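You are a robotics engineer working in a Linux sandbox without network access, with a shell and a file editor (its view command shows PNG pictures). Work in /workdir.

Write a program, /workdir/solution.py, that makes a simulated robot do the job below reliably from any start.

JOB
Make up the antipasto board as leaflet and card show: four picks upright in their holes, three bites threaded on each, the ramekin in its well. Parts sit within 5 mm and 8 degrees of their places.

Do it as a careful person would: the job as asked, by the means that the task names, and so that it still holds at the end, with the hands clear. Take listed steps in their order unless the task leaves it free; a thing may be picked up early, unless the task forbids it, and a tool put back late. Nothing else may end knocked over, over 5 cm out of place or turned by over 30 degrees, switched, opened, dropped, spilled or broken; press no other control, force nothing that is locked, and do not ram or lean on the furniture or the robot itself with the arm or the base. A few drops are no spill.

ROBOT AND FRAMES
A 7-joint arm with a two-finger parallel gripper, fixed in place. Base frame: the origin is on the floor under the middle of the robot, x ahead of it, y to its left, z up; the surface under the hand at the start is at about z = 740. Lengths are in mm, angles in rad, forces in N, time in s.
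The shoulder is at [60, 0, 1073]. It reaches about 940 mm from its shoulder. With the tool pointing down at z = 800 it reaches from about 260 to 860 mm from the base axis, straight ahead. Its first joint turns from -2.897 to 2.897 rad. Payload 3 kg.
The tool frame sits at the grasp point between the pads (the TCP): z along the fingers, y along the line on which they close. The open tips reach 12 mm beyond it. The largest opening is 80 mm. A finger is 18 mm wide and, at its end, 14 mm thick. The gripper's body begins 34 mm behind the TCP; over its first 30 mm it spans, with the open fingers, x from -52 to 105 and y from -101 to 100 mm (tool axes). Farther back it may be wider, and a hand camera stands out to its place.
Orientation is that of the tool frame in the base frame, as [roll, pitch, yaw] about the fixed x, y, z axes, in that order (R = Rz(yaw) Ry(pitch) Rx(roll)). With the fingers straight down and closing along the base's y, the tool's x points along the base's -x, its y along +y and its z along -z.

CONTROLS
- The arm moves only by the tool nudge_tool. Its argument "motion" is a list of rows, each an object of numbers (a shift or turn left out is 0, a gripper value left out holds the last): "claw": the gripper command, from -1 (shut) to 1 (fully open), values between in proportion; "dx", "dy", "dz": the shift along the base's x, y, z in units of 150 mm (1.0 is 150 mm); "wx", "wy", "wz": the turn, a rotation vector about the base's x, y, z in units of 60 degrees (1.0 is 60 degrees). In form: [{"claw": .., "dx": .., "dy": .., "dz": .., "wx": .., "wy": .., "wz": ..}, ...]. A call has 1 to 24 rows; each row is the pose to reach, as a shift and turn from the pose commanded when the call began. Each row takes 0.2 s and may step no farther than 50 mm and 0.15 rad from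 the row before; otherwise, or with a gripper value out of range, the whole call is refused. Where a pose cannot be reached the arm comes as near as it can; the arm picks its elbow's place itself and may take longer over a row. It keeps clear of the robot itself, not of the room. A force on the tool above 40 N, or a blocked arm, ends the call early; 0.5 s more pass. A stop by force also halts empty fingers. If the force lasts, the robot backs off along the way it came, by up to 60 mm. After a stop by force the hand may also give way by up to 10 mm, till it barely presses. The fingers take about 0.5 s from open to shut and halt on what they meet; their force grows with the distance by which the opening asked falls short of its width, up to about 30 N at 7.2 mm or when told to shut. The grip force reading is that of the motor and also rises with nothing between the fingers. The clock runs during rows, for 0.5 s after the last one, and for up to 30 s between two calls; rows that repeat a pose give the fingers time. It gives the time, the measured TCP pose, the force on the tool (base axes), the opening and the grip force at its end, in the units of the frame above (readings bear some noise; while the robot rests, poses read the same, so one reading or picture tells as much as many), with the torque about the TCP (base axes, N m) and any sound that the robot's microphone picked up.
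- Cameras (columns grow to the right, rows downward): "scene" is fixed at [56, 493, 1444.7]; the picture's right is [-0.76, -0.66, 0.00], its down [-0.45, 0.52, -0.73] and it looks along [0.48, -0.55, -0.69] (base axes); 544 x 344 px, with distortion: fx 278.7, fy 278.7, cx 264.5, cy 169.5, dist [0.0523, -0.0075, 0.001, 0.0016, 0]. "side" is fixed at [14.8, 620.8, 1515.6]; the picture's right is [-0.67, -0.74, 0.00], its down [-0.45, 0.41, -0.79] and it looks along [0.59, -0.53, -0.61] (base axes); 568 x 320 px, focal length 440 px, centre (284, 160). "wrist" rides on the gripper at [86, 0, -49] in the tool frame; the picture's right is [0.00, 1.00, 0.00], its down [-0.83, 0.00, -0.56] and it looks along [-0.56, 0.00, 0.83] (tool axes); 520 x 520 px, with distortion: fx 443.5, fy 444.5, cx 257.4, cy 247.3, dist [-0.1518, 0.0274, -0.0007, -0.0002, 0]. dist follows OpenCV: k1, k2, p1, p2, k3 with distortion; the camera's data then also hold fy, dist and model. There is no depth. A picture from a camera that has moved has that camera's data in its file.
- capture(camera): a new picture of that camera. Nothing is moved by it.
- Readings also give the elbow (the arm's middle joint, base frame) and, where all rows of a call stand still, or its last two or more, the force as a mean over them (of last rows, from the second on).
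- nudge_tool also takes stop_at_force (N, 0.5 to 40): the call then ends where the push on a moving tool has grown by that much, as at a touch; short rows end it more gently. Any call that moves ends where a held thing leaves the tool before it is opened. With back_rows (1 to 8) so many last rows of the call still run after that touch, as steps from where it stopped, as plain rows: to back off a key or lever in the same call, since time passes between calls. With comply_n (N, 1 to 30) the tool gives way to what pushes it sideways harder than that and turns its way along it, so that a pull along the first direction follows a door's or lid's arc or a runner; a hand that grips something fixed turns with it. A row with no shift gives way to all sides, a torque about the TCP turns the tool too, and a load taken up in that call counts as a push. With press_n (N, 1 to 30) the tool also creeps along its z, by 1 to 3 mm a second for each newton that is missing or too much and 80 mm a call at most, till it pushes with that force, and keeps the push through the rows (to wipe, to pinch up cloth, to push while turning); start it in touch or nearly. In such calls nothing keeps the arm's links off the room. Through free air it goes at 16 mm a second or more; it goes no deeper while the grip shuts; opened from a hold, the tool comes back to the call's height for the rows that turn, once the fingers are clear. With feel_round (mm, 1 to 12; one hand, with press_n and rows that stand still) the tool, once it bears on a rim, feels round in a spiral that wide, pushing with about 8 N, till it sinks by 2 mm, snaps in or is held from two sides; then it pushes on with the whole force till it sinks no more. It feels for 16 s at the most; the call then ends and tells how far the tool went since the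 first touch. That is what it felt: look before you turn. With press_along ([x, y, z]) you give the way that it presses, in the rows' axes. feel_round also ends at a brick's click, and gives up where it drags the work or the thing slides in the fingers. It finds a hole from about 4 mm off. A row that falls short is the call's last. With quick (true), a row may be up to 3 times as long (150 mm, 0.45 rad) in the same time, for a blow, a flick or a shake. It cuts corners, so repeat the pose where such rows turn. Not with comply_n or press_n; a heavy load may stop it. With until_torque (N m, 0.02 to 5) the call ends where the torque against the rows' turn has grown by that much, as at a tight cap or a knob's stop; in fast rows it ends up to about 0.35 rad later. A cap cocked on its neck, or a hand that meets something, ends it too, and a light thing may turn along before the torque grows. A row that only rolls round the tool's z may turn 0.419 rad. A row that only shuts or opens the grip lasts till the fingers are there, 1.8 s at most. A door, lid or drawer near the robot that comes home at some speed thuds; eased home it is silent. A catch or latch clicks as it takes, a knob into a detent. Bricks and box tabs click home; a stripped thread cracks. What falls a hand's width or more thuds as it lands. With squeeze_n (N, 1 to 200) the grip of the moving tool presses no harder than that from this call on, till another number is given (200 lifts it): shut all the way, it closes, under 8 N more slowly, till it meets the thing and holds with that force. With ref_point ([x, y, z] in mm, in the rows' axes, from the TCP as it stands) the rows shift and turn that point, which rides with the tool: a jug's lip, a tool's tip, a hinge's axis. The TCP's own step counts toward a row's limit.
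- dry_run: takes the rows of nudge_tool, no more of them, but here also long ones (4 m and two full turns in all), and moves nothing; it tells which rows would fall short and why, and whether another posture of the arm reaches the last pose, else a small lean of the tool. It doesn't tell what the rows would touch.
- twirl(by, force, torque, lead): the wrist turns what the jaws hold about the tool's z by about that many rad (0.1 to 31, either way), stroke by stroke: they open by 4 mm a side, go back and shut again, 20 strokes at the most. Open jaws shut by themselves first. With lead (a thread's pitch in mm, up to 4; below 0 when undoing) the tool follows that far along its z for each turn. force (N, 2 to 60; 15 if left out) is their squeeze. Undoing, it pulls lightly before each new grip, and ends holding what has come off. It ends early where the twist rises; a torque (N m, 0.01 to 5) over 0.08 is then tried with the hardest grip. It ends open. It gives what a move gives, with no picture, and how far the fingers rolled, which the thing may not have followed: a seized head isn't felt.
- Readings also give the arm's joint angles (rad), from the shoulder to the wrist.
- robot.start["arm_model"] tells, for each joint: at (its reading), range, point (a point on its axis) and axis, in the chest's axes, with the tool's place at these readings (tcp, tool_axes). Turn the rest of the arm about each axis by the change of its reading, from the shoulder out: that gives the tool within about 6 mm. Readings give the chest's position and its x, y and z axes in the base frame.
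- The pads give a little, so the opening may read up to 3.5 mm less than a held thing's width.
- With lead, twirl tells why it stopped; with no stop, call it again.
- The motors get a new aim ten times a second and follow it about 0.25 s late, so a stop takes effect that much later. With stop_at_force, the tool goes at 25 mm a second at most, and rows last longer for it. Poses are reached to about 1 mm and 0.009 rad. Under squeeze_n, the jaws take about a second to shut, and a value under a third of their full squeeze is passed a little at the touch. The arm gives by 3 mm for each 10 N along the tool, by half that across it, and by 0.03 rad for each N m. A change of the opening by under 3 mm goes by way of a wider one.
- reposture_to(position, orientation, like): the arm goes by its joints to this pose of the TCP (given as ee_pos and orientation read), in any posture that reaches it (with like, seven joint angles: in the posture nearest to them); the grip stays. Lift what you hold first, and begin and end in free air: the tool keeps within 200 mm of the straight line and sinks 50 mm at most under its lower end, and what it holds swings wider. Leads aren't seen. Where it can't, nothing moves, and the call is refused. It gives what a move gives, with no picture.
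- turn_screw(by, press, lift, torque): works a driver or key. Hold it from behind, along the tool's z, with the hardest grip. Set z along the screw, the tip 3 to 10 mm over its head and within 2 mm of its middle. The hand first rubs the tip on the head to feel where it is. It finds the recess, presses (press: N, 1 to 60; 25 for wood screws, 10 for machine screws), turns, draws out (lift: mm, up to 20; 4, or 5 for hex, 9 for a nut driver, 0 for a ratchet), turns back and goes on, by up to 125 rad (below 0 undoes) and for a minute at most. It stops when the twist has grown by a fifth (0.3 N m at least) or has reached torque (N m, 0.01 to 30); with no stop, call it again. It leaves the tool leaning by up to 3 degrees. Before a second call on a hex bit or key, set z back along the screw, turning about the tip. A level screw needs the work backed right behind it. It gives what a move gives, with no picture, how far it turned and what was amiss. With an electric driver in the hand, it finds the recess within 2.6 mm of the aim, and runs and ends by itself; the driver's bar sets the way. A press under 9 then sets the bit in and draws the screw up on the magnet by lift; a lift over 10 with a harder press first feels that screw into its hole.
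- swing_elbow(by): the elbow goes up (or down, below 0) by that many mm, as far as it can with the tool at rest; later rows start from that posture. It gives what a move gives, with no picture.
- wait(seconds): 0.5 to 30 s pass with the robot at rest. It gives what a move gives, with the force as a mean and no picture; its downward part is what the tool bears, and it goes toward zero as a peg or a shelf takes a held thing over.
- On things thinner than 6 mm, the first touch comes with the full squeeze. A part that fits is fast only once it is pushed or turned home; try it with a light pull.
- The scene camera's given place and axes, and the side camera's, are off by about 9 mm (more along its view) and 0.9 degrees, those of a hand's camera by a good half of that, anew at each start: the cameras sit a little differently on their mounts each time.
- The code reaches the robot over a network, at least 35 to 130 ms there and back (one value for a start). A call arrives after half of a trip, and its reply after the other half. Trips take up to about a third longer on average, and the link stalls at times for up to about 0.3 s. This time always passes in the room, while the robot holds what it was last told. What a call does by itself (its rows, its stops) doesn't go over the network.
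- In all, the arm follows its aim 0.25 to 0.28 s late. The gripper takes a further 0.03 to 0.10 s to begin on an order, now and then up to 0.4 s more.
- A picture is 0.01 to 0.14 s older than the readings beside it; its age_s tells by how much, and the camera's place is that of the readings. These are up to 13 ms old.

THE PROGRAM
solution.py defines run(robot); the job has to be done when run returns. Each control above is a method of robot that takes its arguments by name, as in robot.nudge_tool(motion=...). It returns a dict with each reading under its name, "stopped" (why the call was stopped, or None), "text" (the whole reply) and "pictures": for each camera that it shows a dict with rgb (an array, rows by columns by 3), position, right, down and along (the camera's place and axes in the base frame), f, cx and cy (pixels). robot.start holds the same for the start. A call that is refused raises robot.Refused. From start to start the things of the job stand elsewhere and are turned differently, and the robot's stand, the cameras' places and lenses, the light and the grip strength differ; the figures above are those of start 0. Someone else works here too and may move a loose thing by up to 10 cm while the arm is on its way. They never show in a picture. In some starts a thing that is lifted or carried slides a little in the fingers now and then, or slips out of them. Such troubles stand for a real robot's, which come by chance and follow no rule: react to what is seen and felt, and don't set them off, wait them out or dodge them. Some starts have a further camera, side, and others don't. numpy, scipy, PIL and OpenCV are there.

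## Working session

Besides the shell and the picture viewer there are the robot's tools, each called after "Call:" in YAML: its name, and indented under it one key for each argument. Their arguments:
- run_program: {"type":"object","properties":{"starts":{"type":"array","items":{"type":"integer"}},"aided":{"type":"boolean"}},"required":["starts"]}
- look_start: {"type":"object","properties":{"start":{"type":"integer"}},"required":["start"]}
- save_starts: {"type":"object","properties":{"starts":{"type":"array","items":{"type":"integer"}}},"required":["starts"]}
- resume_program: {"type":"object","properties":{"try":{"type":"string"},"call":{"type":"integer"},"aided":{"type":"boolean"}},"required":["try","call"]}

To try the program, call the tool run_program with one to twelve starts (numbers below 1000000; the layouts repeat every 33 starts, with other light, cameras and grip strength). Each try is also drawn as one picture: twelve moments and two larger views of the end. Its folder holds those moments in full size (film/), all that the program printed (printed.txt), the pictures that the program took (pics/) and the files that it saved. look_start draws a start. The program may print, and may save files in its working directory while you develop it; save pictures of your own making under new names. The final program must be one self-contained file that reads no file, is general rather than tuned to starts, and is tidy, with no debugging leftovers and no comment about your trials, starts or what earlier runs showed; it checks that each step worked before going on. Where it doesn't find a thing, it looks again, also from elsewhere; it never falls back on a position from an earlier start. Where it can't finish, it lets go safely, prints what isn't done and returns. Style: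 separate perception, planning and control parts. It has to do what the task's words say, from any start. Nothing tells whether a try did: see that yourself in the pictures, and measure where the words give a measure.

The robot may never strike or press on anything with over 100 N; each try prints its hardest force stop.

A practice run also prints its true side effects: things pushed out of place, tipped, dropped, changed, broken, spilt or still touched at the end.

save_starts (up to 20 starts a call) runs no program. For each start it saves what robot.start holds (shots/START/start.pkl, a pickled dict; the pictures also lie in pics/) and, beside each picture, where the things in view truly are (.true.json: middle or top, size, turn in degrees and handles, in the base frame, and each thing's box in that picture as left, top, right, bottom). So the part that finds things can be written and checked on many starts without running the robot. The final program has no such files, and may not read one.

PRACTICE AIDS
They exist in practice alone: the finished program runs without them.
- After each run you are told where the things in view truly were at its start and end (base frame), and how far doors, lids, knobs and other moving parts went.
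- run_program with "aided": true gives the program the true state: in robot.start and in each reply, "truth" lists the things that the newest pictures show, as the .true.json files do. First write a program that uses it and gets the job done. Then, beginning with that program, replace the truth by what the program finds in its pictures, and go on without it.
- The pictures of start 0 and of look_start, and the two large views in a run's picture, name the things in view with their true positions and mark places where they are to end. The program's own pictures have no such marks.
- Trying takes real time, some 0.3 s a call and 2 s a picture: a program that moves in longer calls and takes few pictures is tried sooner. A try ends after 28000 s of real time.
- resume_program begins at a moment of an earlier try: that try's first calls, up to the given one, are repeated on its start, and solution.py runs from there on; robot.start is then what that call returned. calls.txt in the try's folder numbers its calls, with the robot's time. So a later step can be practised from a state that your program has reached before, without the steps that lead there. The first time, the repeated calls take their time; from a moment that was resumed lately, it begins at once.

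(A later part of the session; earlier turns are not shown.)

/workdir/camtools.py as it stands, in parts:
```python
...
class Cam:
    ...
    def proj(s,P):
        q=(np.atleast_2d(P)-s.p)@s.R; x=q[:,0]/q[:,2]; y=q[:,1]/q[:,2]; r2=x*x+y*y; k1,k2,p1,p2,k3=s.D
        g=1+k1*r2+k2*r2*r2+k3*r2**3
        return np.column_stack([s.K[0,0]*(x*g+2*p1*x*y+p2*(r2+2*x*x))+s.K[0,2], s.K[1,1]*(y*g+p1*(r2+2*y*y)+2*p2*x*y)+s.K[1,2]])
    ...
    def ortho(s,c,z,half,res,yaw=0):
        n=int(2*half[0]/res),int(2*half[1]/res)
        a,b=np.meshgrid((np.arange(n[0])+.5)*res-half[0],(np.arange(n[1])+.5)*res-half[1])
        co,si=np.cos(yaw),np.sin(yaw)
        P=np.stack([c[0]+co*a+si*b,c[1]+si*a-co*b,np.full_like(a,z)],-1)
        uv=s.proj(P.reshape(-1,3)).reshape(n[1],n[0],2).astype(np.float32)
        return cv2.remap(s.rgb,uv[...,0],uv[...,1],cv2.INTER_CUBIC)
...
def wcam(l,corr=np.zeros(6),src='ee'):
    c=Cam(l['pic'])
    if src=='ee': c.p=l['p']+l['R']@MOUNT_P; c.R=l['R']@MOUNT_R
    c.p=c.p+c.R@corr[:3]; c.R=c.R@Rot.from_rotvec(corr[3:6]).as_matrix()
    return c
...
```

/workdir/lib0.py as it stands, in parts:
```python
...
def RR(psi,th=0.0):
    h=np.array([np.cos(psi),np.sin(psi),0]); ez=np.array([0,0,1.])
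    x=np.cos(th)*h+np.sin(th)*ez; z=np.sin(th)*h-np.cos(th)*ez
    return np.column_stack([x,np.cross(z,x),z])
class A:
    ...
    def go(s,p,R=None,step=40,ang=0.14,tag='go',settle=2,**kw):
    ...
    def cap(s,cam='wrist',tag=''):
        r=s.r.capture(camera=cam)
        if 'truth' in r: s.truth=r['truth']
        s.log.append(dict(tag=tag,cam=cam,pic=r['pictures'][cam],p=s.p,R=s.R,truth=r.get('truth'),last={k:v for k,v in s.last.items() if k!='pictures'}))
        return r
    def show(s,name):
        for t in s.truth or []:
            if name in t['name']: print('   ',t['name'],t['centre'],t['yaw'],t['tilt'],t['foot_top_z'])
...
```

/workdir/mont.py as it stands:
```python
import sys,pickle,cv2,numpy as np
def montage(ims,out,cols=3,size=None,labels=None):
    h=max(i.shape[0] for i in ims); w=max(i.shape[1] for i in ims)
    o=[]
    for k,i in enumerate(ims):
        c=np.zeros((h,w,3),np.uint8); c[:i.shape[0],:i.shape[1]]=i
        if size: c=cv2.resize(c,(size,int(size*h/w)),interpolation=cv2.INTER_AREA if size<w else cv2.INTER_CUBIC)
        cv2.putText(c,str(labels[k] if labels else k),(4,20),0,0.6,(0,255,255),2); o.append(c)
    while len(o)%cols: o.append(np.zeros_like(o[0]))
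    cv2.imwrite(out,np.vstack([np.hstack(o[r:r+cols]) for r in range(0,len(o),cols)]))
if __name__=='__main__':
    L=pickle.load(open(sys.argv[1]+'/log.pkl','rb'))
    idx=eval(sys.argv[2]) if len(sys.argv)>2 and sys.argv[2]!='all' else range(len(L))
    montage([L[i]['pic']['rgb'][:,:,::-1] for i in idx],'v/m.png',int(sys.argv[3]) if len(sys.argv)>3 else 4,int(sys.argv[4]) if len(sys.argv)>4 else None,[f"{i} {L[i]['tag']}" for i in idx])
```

View /workdir/v/m.png

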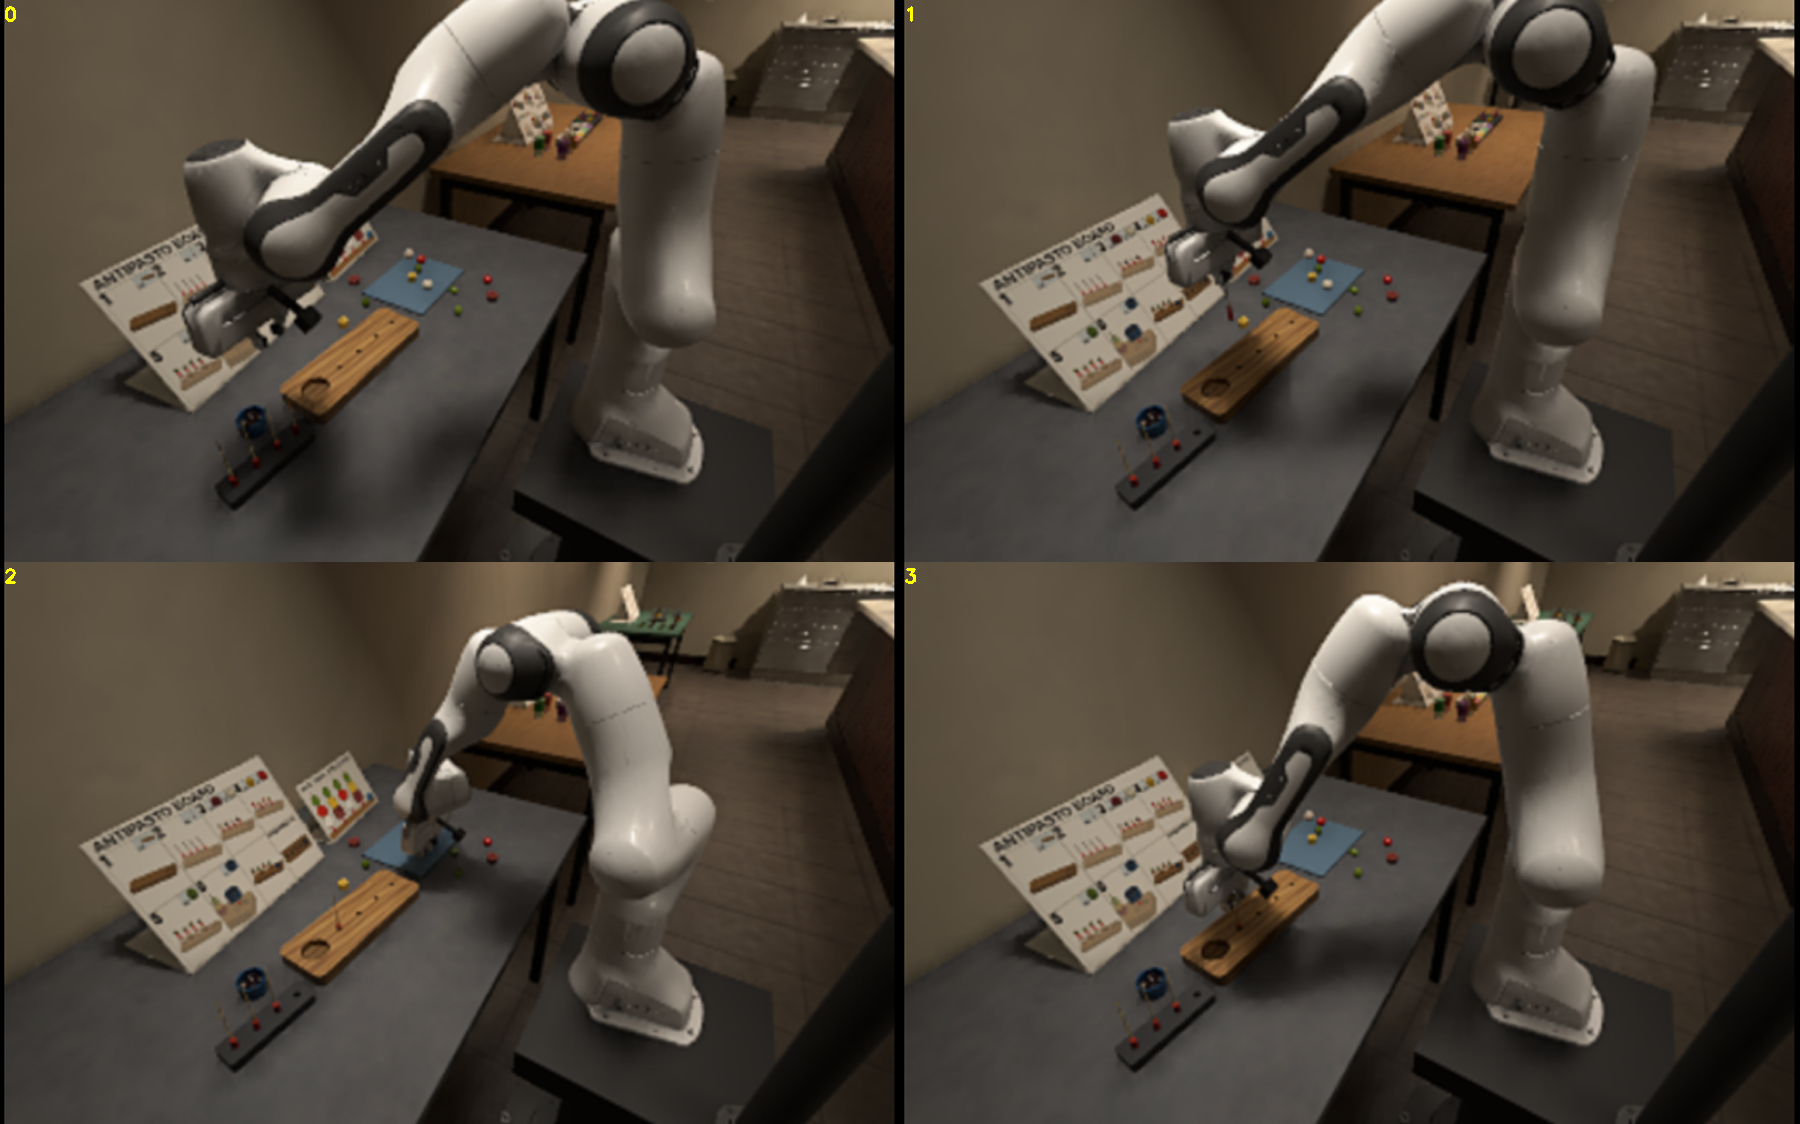

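```bash
cd /workdir && cat exp3.py; cut -c1-110 runs/006_start14/calls.txt | head -50
```

```text
def run(robot):
    a=A(robot)
    H=[[559.6,-8.3],[564.07,49.6],[568.5,107.55],[573.0,165.3]]
    def exact(p,R=None):
        a.go(p,R); e=np.array(p)-a.p; a.rel(e,tag='fix')
    a.go([541,322,1000],RR(np.pi)); a.grip(20)
    a.go([541,322,895]); a.cap(tag='above')
    exact([541,322,853]); a.cap(tag='around')
    a.grip(0); a.cap(tag='shut'); a.show('pick')
    a.rel([0,0,30],step=10); a.cap(tag='lift'); a.show('pick')
    a.rel([0,0,110]); a.go(H[3]+[1000]); 
    exact(H[3]+[880]); a.cap(tag='over'); a.show('pick')
    a.rel([0,0,-35],step=3,stop_at_force=3); a.cap(tag='in'); a.show('pick')
    a.grip(20); a.rel([0,0,45]); a.cap(tag='rel'); a.show('pick')
    a.rel([0,0,40]); a.grip(50); a.go([572,-192,930]); exact([572,-192,764]); a.cap(tag='around')
    a.grip(0,squeeze_n=10); a.cap(tag='shut'); a.rel([0,0,170]); a.cap(tag='lift'); a.show('mozz')
    a.go(H[3]+[930]); exact(H[3]+[895]); a.cap(tag='over'); a.show('mozz'); a.show('pick')
    a.rel([0,0,-40],step=3,stop_at_force=3); a.cap(tag='in'); a.show('mozz'); a.show('pick')
    a.grip(45); a.cap(tag='rel'); a.show('mozz'); a.wait(2); a.cap(); a.show('mozz'); a.show('pick')
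    a.rel([0,0,60]); a.cap(); a.cap('side')
    a.save()
1 4.0 s nudge_tool
2 5.6 s nudge_tool
3 7.2 s nudge_tool
4 7.2 s capture
5 8.7 s nudge_tool
6 9.8 s nudge_tool
7 9.9 s capture
8 11.3 s nudge_tool
9 11.4 s capture
10 13.0 s nudge_tool
11 13.1 s capture
12 14.7 s nudge_tool
13 16.5 s nudge_tool
14 18.1 s nudge_tool
15 19.3 s nudge_tool
16 19.4 s capture
17 22.1 s nudge_tool
18 22.2 s capture
19 23.6 s nudge_tool
20 25.0 s nudge_tool
21 25.1 s capture
22 26.2 s nudge_tool
23 27.6 s nudge_tool
24 30.4 s nudge_tool
25 32.4 s nudge_tool
26 33.6 s nudge_tool
27 33.7 s capture
28 36.5 s nudge_tool
29 36.6 s capture
30 38.6 s nudge_tool
31 38.6 s capture
32 41.5 s nudge_tool
33 42.6 s nudge_tool
34 43.8 s nudge_tool
35 43.9 s capture
36 47.7 s nudge_tool
37 47.8 s capture
38 49.2 s nudge_tool
39 49.3 s capture
40 51.9 s wait
41 52.0 s capture
42 53.4 s nudge_tool
43 53.5 s capture
44 53.5 s capture
```

```bash
cd /workdir && cat > exp6.py <<'E'
def run(robot):
    a=A(robot,claw=-1.0)
    a.note=lambda r,tag='': (setattr(a,'last',r),r)[1]
    a.cR=a.R; a.go([573,165.3,905],RR(np.pi))
    for x,y in [(-62,0),(-54,0),(-48,0),(-42,0),(-36,0),(-30,0),(-24,0),(-18,0),(-48,25),(-36,25),(-26,25),(-48,-25),(-36,-25),(-40,60),(-28,60),(-20,60),(0,60),(-28,90),(-18,90),(0,90),(0,99),(0,106),(20,0),(28,0),(36,0),(55,0),(75,0),(86,0),(98,0),(108,0),(86,14),(86,24),(55,16),(36,30)]:
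        p=np.array([573+x,165.3-y,905.])
        a.go(p,RR(np.pi),settle=1); a.go(p-[0,0,52],settle=1); r=a.go(p-[0,0,112],step=3.5,stop_at_force=2,settle=0)
        print('probe',x,y,'depth %.1f'%(879-a.p[2]),'stop' if r['stopped'] else 'free',r['wrist_force'])
        a.go(p,RR(np.pi),settle=0)
    a.go([600,165,960]); a.cap(); a.show('pick')
E
cat lib0.py exp6.py > solution.py
```

```text
(no output)
```

Call:
resume_program:
  try: "006_start14"
  call: 21
  aided: true

```text
start 14: the program ran to its end; ended at 270 s after 139 calls; force stops 0; side effects: none; picture: runs/009_start14/film.png
truly, at the start (base frame, mm): antipasto board middle [569.0, 117.0, 756.0], turned 86.0 degrees; cocktail pick middle [556.0, 441.0, 812.0], turned -98.0 degrees; cocktail pick middle [551.0, 402.0, 812.0], turned -98.0 degrees; cocktail pick middle [546.0, 362.0, 812.0], turned -98.0 degrees; cocktail pick middle [541.0, 322.0, 812.0], turned -98.0 degrees; olive ramekin middle [633.0, 342.0, 757.0], turned -161.0 degrees; mozzarella ball middle [701.0, -302.0, 762.0], turned 3.0 degrees; cherry tomato middle [447.0, -307.0, 752.0], turned -148.0 degrees; green olive middle [508.0, -221.0, 750.0], turned -88.0 degrees; salami chunk middle [772.0, -129.0, 748.0], turned -159.0 degrees; cheese cube middle [678.0, 31.0, 750.0], turned 151.0 degrees; green olive middle [677.0, -58.0, 752.0], turned -119.0 degrees; mozzarella ball middle [572.0, -192.0, 762.0], turned 88.0 degrees; cherry tomato middle [654.0, -293.0, 762.0], turned -90.0 degrees; green olive middle [634.0, -246.0, 762.0], turned 102.0 degrees; salami chunk middle [408.0, -248.0, 748.0], turned 19.0 degrees
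truly, at the end (base frame, mm): antipasto board middle [569.0, 117.0, 756.0], turned 86.0 degrees; cocktail pick middle [556.0, 441.0, 812.0], turned -98.0 degrees; cocktail pick middle [551.0, 402.0, 812.0], turned -98.0 degrees; cocktail pick middle [546.0, 362.0, 812.0], turned -98.0 degrees; cocktail pick middle [573.0, 165.0, 816.0], turned -110.0 degrees; olive ramekin middle [633.0, 342.0, 757.0], turned -161.0 degrees; mozzarella ball middle [701.0, -302.0, 762.0], turned 3.0 degrees; cherry tomato middle [447.0, -307.0, 752.0], turned -148.0 degrees; green olive middle [508.0, -221.0, 750.0], turned -88.0 degrees; salami chunk middle [772.0, -129.0, 748.0], turned -159.0 degrees; cheese cube middle [678.0, 31.0, 750.0], turned 151.0 degrees; green olive middle [677.0, -58.0, 752.0], turned -119.0 degrees; mozzarella ball middle [572.0, -192.0, 762.0], turned 88.0 degrees; cherry tomato middle [654.0, -293.0, 762.0], turned -90.0 degrees; green olive middle [634.0, -246.0, 762.0], turned 102.0 degrees; salami chunk middle [408.0, -248.0, 748.0], turned 19.0 degrees
probe -62 0 depth 87.2 free [-0.7, 0.4, 0.3]
probe -54 0 depth 85.8 free [0.1, -0.2, 0.2]
probe -48 0 depth 45.1 stop [0.2, -0.4, 0.7]
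probe -42 0 depth 45.0 stop [-0.3, 0.8, 1.3]
probe -36 0 depth 44.9 stop [0.2, -0.3, 0.3]
probe -30 0 depth 45.1 stop [-0.4, -0.7, 0.9]
probe -24 0 depth 86.6 free [0.2, 0.2, 0.3]
probe -18 0 depth 85.4 free [0.1, -0.4, 0.2]
probe -48 25 depth 85.9 free [-0.9, -0.4, 0.5]
probe -36 25 depth 85.9 free [-0.5, 0.8, 1.0]
probe -26 25 depth 86.7 free [-0.5, 0.7, -0.6]
probe -48 -25 depth 86.8 free [0.1, -0.2, 1.3]
probe -36 -25 depth 86.1 free [-0.5, 0.7, 0.0]
probe -40 60 depth 85.9 free [0.0, 0.1, -0.7]
probe -28 60 depth 87.0 free [-0.1, -0.2, -0.7]
probe -20 60 depth 86.2 free [0.2, -0.2, -0.4]
probe 0 60 depth 34.3 stop [0.2, 0.6, 1.1]
probe -28 90 depth 86.5 free [0.4, -0.4, 0.0]
probe -18 90 depth 86.6 free [0.8, -0.3, -0.4]
probe 0 90 depth 34.0 stop [-0.7, 0.2, 0.5]
probe 0 99 depth 86.5 free [-1.1, -0.3, -0.5]
probe 0 106 depth 87.1 free [0.5, -0.5, 0.1]
probe 20 0 depth 86.8 free [0.3, 0.1, 0.0]
probe 28 0 depth 87.3 free [0.1, -0.7, 0.4]
probe 36 0 depth 85.8 free [0.3, 0.1, 0.3]
probe 55 0 depth 79.0 stop [1.1, 0.4, 1.8]
probe 75 0 depth 70.7 stop [0.6, 0.6, 0.6]
probe 86 0 depth 59.3 stop [0.4, 0.4, 0.4]
probe 98 0 depth 65.5 stop [0.5, 0.3, 2.0]
probe 108 0 depth 86.3 free [0.6, -0.2, -0.6]
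probe 86 14 depth 86.5 free [0.2, 0.2, -0.1]
probe 86 24 depth 87.1 free [-0.6, -0.8, -0.5]
probe 55 16 depth 85.7 free [1.2, -0.2, 0.2]
probe 36 30 depth 86.5 free [-0.5, 0.2, 0.0]
    cocktail pick [556.0, 441.0, 812.0] -98.0 0 [750.0, 875.0]
    cocktail pick [551.0, 402.0, 812.0] -98.0 0 [750.0, 875.0]
    cocktail pick [546.0, 362.0, 812.0] -98.0 0 [750.0, 875.0]
    cocktail pick [573.0, 165.0, 816.0] -110.0 0 [754.0, 879.0]
```

```bash
cd /workdir && cat > col.py <<'E'
import pickle,glob,numpy as np,cv2
from camtools import *
import matplotlib; matplotlib.use('Agg'); import matplotlib.pyplot as plt
fig,ax=plt.subplots(1,3,figsize=(21,7))
cols=dict(mozzarella='k',tomato='r',olive='g',salami='m',cheese='y',ramekin='b',board='orange',pick='c')
allp=[]
for f in sorted(glob.glob('runs/008*/log.pkl')):
    L=pickle.load(open(f,'rb'))
    px=np.concatenate([cv2.GaussianBlur(l['pic']['rgb'],(0,0),1.5)[:350:4,::4].reshape(-1,3) for l in L[:1]]).astype(float)+2
    lg=np.log(px); ch=np.column_stack([lg[:,0]-lg[:,1],lg[:,2]-lg[:,1]]); m=np.zeros(2)
    for bw in (.2,.1,.05,.03,.03): w=np.exp(-((ch-m)**2).sum(1)/2/bw**2); m=w@ch/w.sum()
    lev=np.median(px[w>.5,1]); print(f,m.round(3),lev,np.percentile(px[w>.5,1],[5,95]))
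    for l in L[1:]:
        c=wcam(l); im=np.log(cv2.GaussianBlur(c.rgb.astype(np.float32),(0,0),.8)+2)
        F=np.stack([im[...,0]-im[...,1]-m[0],im[...,2]-im[...,1]-m[1],im.max(2)-np.log(lev)],-1)
        allp.append(F[::3,::3].reshape(-1,3))
        for t in l['truth']:
            k=[k for k in cols if k in t['name']][-1]
            uv=c.proj(np.array(t['centre'])-([0,0,40] if k=='pick' else [0,0,0]))[0]
            if not(10<uv[0]<510 and 10<uv[1]<350): continue
            r=dict(board=20,pick=2,ramekin=14).get(k,4)
            s=F[int(uv[1])-r:int(uv[1])+r+1,int(uv[0])-r:int(uv[0])+r+1].reshape(-1,3); s=s[np.random.choice(len(s),15)]
            ax[0].plot(s[:,0],s[:,1],'.',c=cols[k],ms=2); ax[1].plot(s[:,0],s[:,2],'.',c=cols[k],ms=2)
A=np.concatenate(allp); h,_,_=np.histogram2d(A[:,0],A[:,1],300,[[-1,2],[-1.7,.8]]); ax[2].imshow(np.log(h.T+1),origin='lower',extent=[-1,2,-1.7,.8],cmap='nipy_spectral')
ax[0].set_xlim(-1,2); ax[0].set_ylim(-1.7,.8)
for a in ax: a.grid()
plt.tight_layout(); plt.savefig('v/m.png',dpi=85)
E
python3 col.py
```

```text
Traceback (most recent call last):
  File "/workdir/col.py", line 3, in <module>
    import matplotlib; matplotlib.use('Agg'); import matplotlib.pyplot as plt
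    ^^^^^^^^^^^^^^^^^
ModuleNotFoundError: No module named 'matplotlib'
```

```bash
cd /workdir && cat > col.py <<'E'
import pickle,glob,numpy as np,cv2
from camtools import *
cols=dict(mozzarella=(0,0,0),tomato=(0,0,255),olive=(0,160,0),salami=(200,0,200),cheese=(0,200,220),ramekin=(255,0,0),board=(0,120,255),pick=(200,200,0))
I=[np.full((650,650,3),255,np.uint8) for _ in range(3)]
X=lambda a:int((a+1)/3.25*650); Y=lambda b:int((1.25-b)/3.25*650)
for im in I:
    for v in np.arange(-2,2.1,.5):
        cv2.line(im,(X(v),0),(X(v),650),(220,)*3); cv2.line(im,(0,Y(v)),(650,Y(v)),(220,)*3); cv2.putText(im,str(v),(X(v),645),0,.4,(0,0,0)); cv2.putText(im,str(v),(0,Y(v)),0,.4,(0,0,0))
allp=[]
for f in sorted(glob.glob('runs/008*/log.pkl')):
    L=pickle.load(open(f,'rb'))
    px=np.concatenate([cv2.GaussianBlur(l['pic']['rgb'],(0,0),1.5)[:350:4,::4].reshape(-1,3) for l in L[:1]]).astype(float)+2
    lg=np.log(px); ch=np.column_stack([lg[:,0]-lg[:,1],lg[:,2]-lg[:,1]]); m=np.zeros(2)
    for bw in (.2,.1,.05,.03,.03): w=np.exp(-((ch-m)**2).sum(1)/2/bw**2); m=w@ch/w.sum()
    lev=np.median(px[w>.5,1]); print(f,m.round(3),lev,np.percentile(px[w>.5,1],[5,95]).round())
    for l in L[1:]:
        c=wcam(l); im=np.log(cv2.GaussianBlur(c.rgb.astype(np.float32),(0,0),.8)+2)
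        F=np.stack([im[...,0]-im[...,1]-m[0],im[...,2]-im[...,1]-m[1],im.max(2)-np.log(lev)],-1)
        allp.append(F[::2,::2].reshape(-1,3))
        for t in l['truth']:
            k=[k for k in cols if k in t['name']][-1]
            uv=c.proj(np.array(t['centre'])-([0,0,40] if k=='pick' else [0,0,0]))[0]
            if not(10<uv[0]<510 and 10<uv[1]<350): continue
            r=dict(board=20,pick=2,ramekin=14).get(k,4)
            s=F[int(uv[1])-r:int(uv[1])+r+1,int(uv[0])-r:int(uv[0])+r+1].reshape(-1,3)
            if not len(s): continue
            for a,b,v in s[np.random.choice(len(s),15)]:
                cv2.circle(I[0],(X(a),Y(b)),1,cols[k],-1); cv2.circle(I[1],(X(a),Y(v)),1,cols[k],-1)
A=np.concatenate(allp); h,_,_=np.histogram2d(-A[:,1],A[:,0],325,[[-1.25,2],[-1,2.25]]); h=np.log(h+1); h=cv2.resize(cv2.applyColorMap((h/h.max()*255).astype(np.uint8),cv2.COLORMAP_TURBO),(650,650),interpolation=0); I[2]=np.where(I[2]<250,I[2],h)
cv2.imwrite('v/m.png',np.hstack(I))
E
python3 col.py
```

```text
runs/008_start0/log.pkl [ 0.02  -0.003] 73.0 [47. 86.]
runs/008_start11/log.pkl [ 0.152 -0.081] 68.0 [42. 81.]
runs/008_start12/log.pkl [ 0.041 -0.032] 71.0 [43. 78.]
runs/008_start17/log.pkl [-0.035  0.013] 74.0 [49. 82.]
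runs/008_start2/log.pkl [ 0.083 -0.046] 62.0 [41. 69.]
runs/008_start20/log.pkl [ 0.051 -0.03 ] 69.0 [52. 80.]
runs/008_start28/log.pkl [ 0.04  -0.056] 73.0 [46. 83.]
runs/008_start30/log.pkl [ 0.056 -0.047] 70.0 [41. 85.]
runs/008_start4/log.pkl [ 0.063 -0.056] 69.0 [42. 96.]
runs/008_start6/log.pkl [ 0.058 -0.082] 73.0 [63. 82.]
runs/008_start7/log.pkl [ 0.068 -0.018] 57.0 [30. 72.]
runs/008_start9/log.pkl [ 0.087 -0.086] 53.0 [34. 61.]
```

View /workdir/v/m.png

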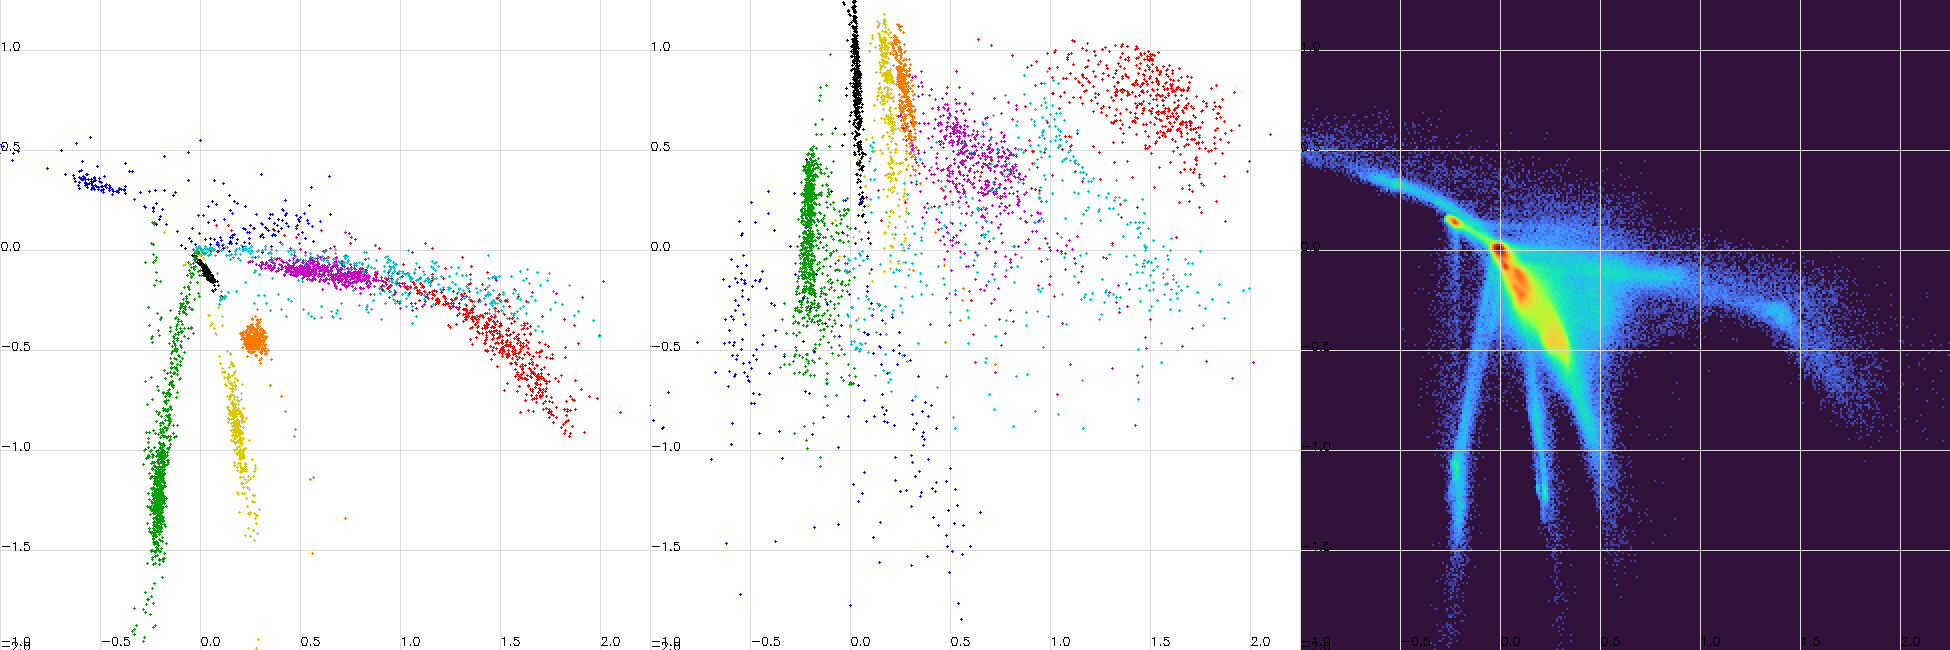

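```bash
cd /workdir && cat > mos.py <<'E'
import pickle,glob,numpy as np,cv2
from camtools import *
from mont import montage
ims=[];lab=[]
for s in (0,4,6,11,12,17):
    L=pickle.load(open(f'runs/008_start{s}/log.pkl','rb'))
    b=[t for l in L[1:] for t in l['truth'] if 'board' in t['name']][0]
    az=float(L[3]['tag'])-.1
    cen=np.array([60+750*np.cos(az),750*np.sin(az)])
    acc=np.zeros((250,450,3));W=np.zeros((250,450))
    for l in L[1:]:
        c=wcam(l); m=np.ones((520,520),np.float32); m[360:,:95]=0; m[360:,390:]=0
        o=c.ortho(cen,740,(450,250),2,az-np.pi/2); c.rgb=m*(1.05-abs(np.arange(520)-260)/260).astype(np.float32)**4; w=c.ortho(cen,740,(450,250),2,az-np.pi/2).clip(0)
        acc+=o*w[...,None];W+=w
    im=(acc/(W[...,None]+1e-9)*1.4).clip(0,255).astype(np.uint8)[:,:,::-1]; ims.append(cv2.resize(im,None,fx=2,fy=2,interpolation=cv2.INTER_CUBIC)); lab.append(s)
montage(ims,'v/m.png',2,None,lab)
E
python3 mos.py
```

```text
(no output)
```

View /workdir/v/m.png

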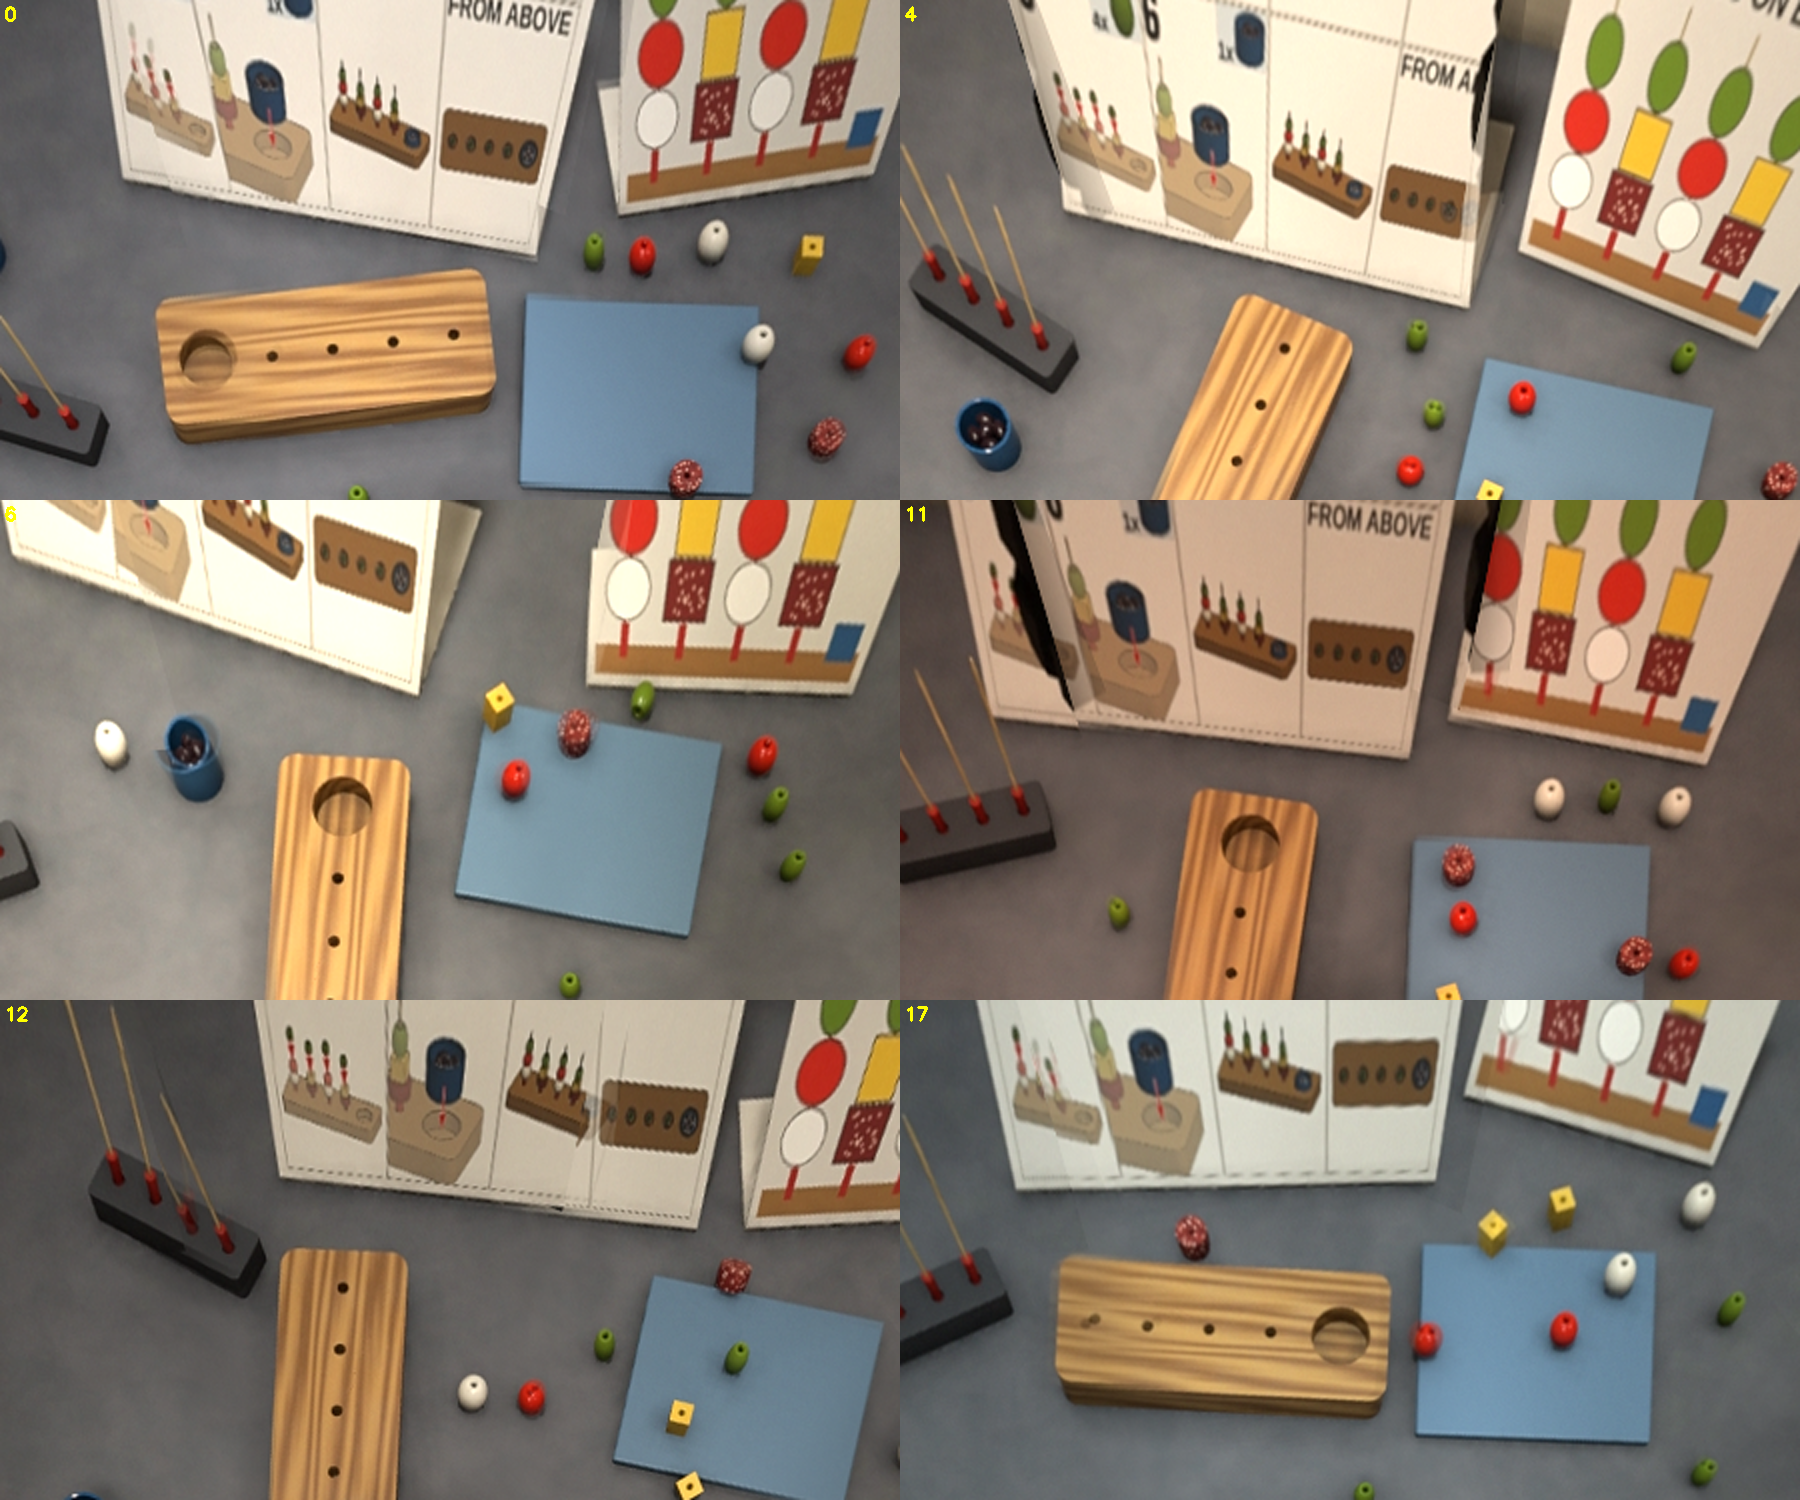

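```bash
cd /workdir && python3 -c "
import pickle
from mont import montage
ims=[];lab=[]
L=pickle.load(open('runs/004_start0/log.pkl','rb')); print([(i,l['tag'],l['cam'],l['p'].round()) for i,l in enumerate(L)])
M=pickle.load(open('runs/006_start14/log.pkl','rb')); print([(i,l['tag']) for i,l in enumerate(M)])
W=[l for l in L if l['cam']=='wrist'][-6:]+[M[i] for i in (0,3,4,5,8,10)]
montage([(l['pic']['rgb'][:,:,::-1]*1.4).clip(0,255).astype('uint8') for l in W],'v/m.png',4,480,[l['tag'] for l in W])
"
```

```text
[(0, '', 'wrist', array([ 599., -198.,  901.])), (1, '', 'wrist', array([ 588., -208.,  791.])), (2, '', 'wrist', array([ 720., -376.,  787.])), (3, '', 'wrist', array([ 524., -179.,  796.])), (4, '', 'wrist', array([599., 102., 898.])), (5, '', 'wrist', array([682., 121., 809.])), (6, '', 'wrist', array([646., 249., 807.])), (7, '', 'wrist', array([652., 149., 951.])), (8, '', 'wrist', array([557., 438., 888.])), (9, '', 'wrist', array([605., 398., 903.])), (10, '', 'side', array([605., 398., 903.])), (11, '', 'wrist', array([606., 397., 902.]))]
[(0, 'above'), (1, 'around'), (2, 'shut'), (3, 'lift'), (4, 'over'), (5, 'in'), (6, 'rel'), (7, 'around'), (8, 'shut'), (9, 'lift'), (10, 'over'), (11, 'in'), (12, 'rel'), (13, ''), (14, ''), (15, '')]
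```

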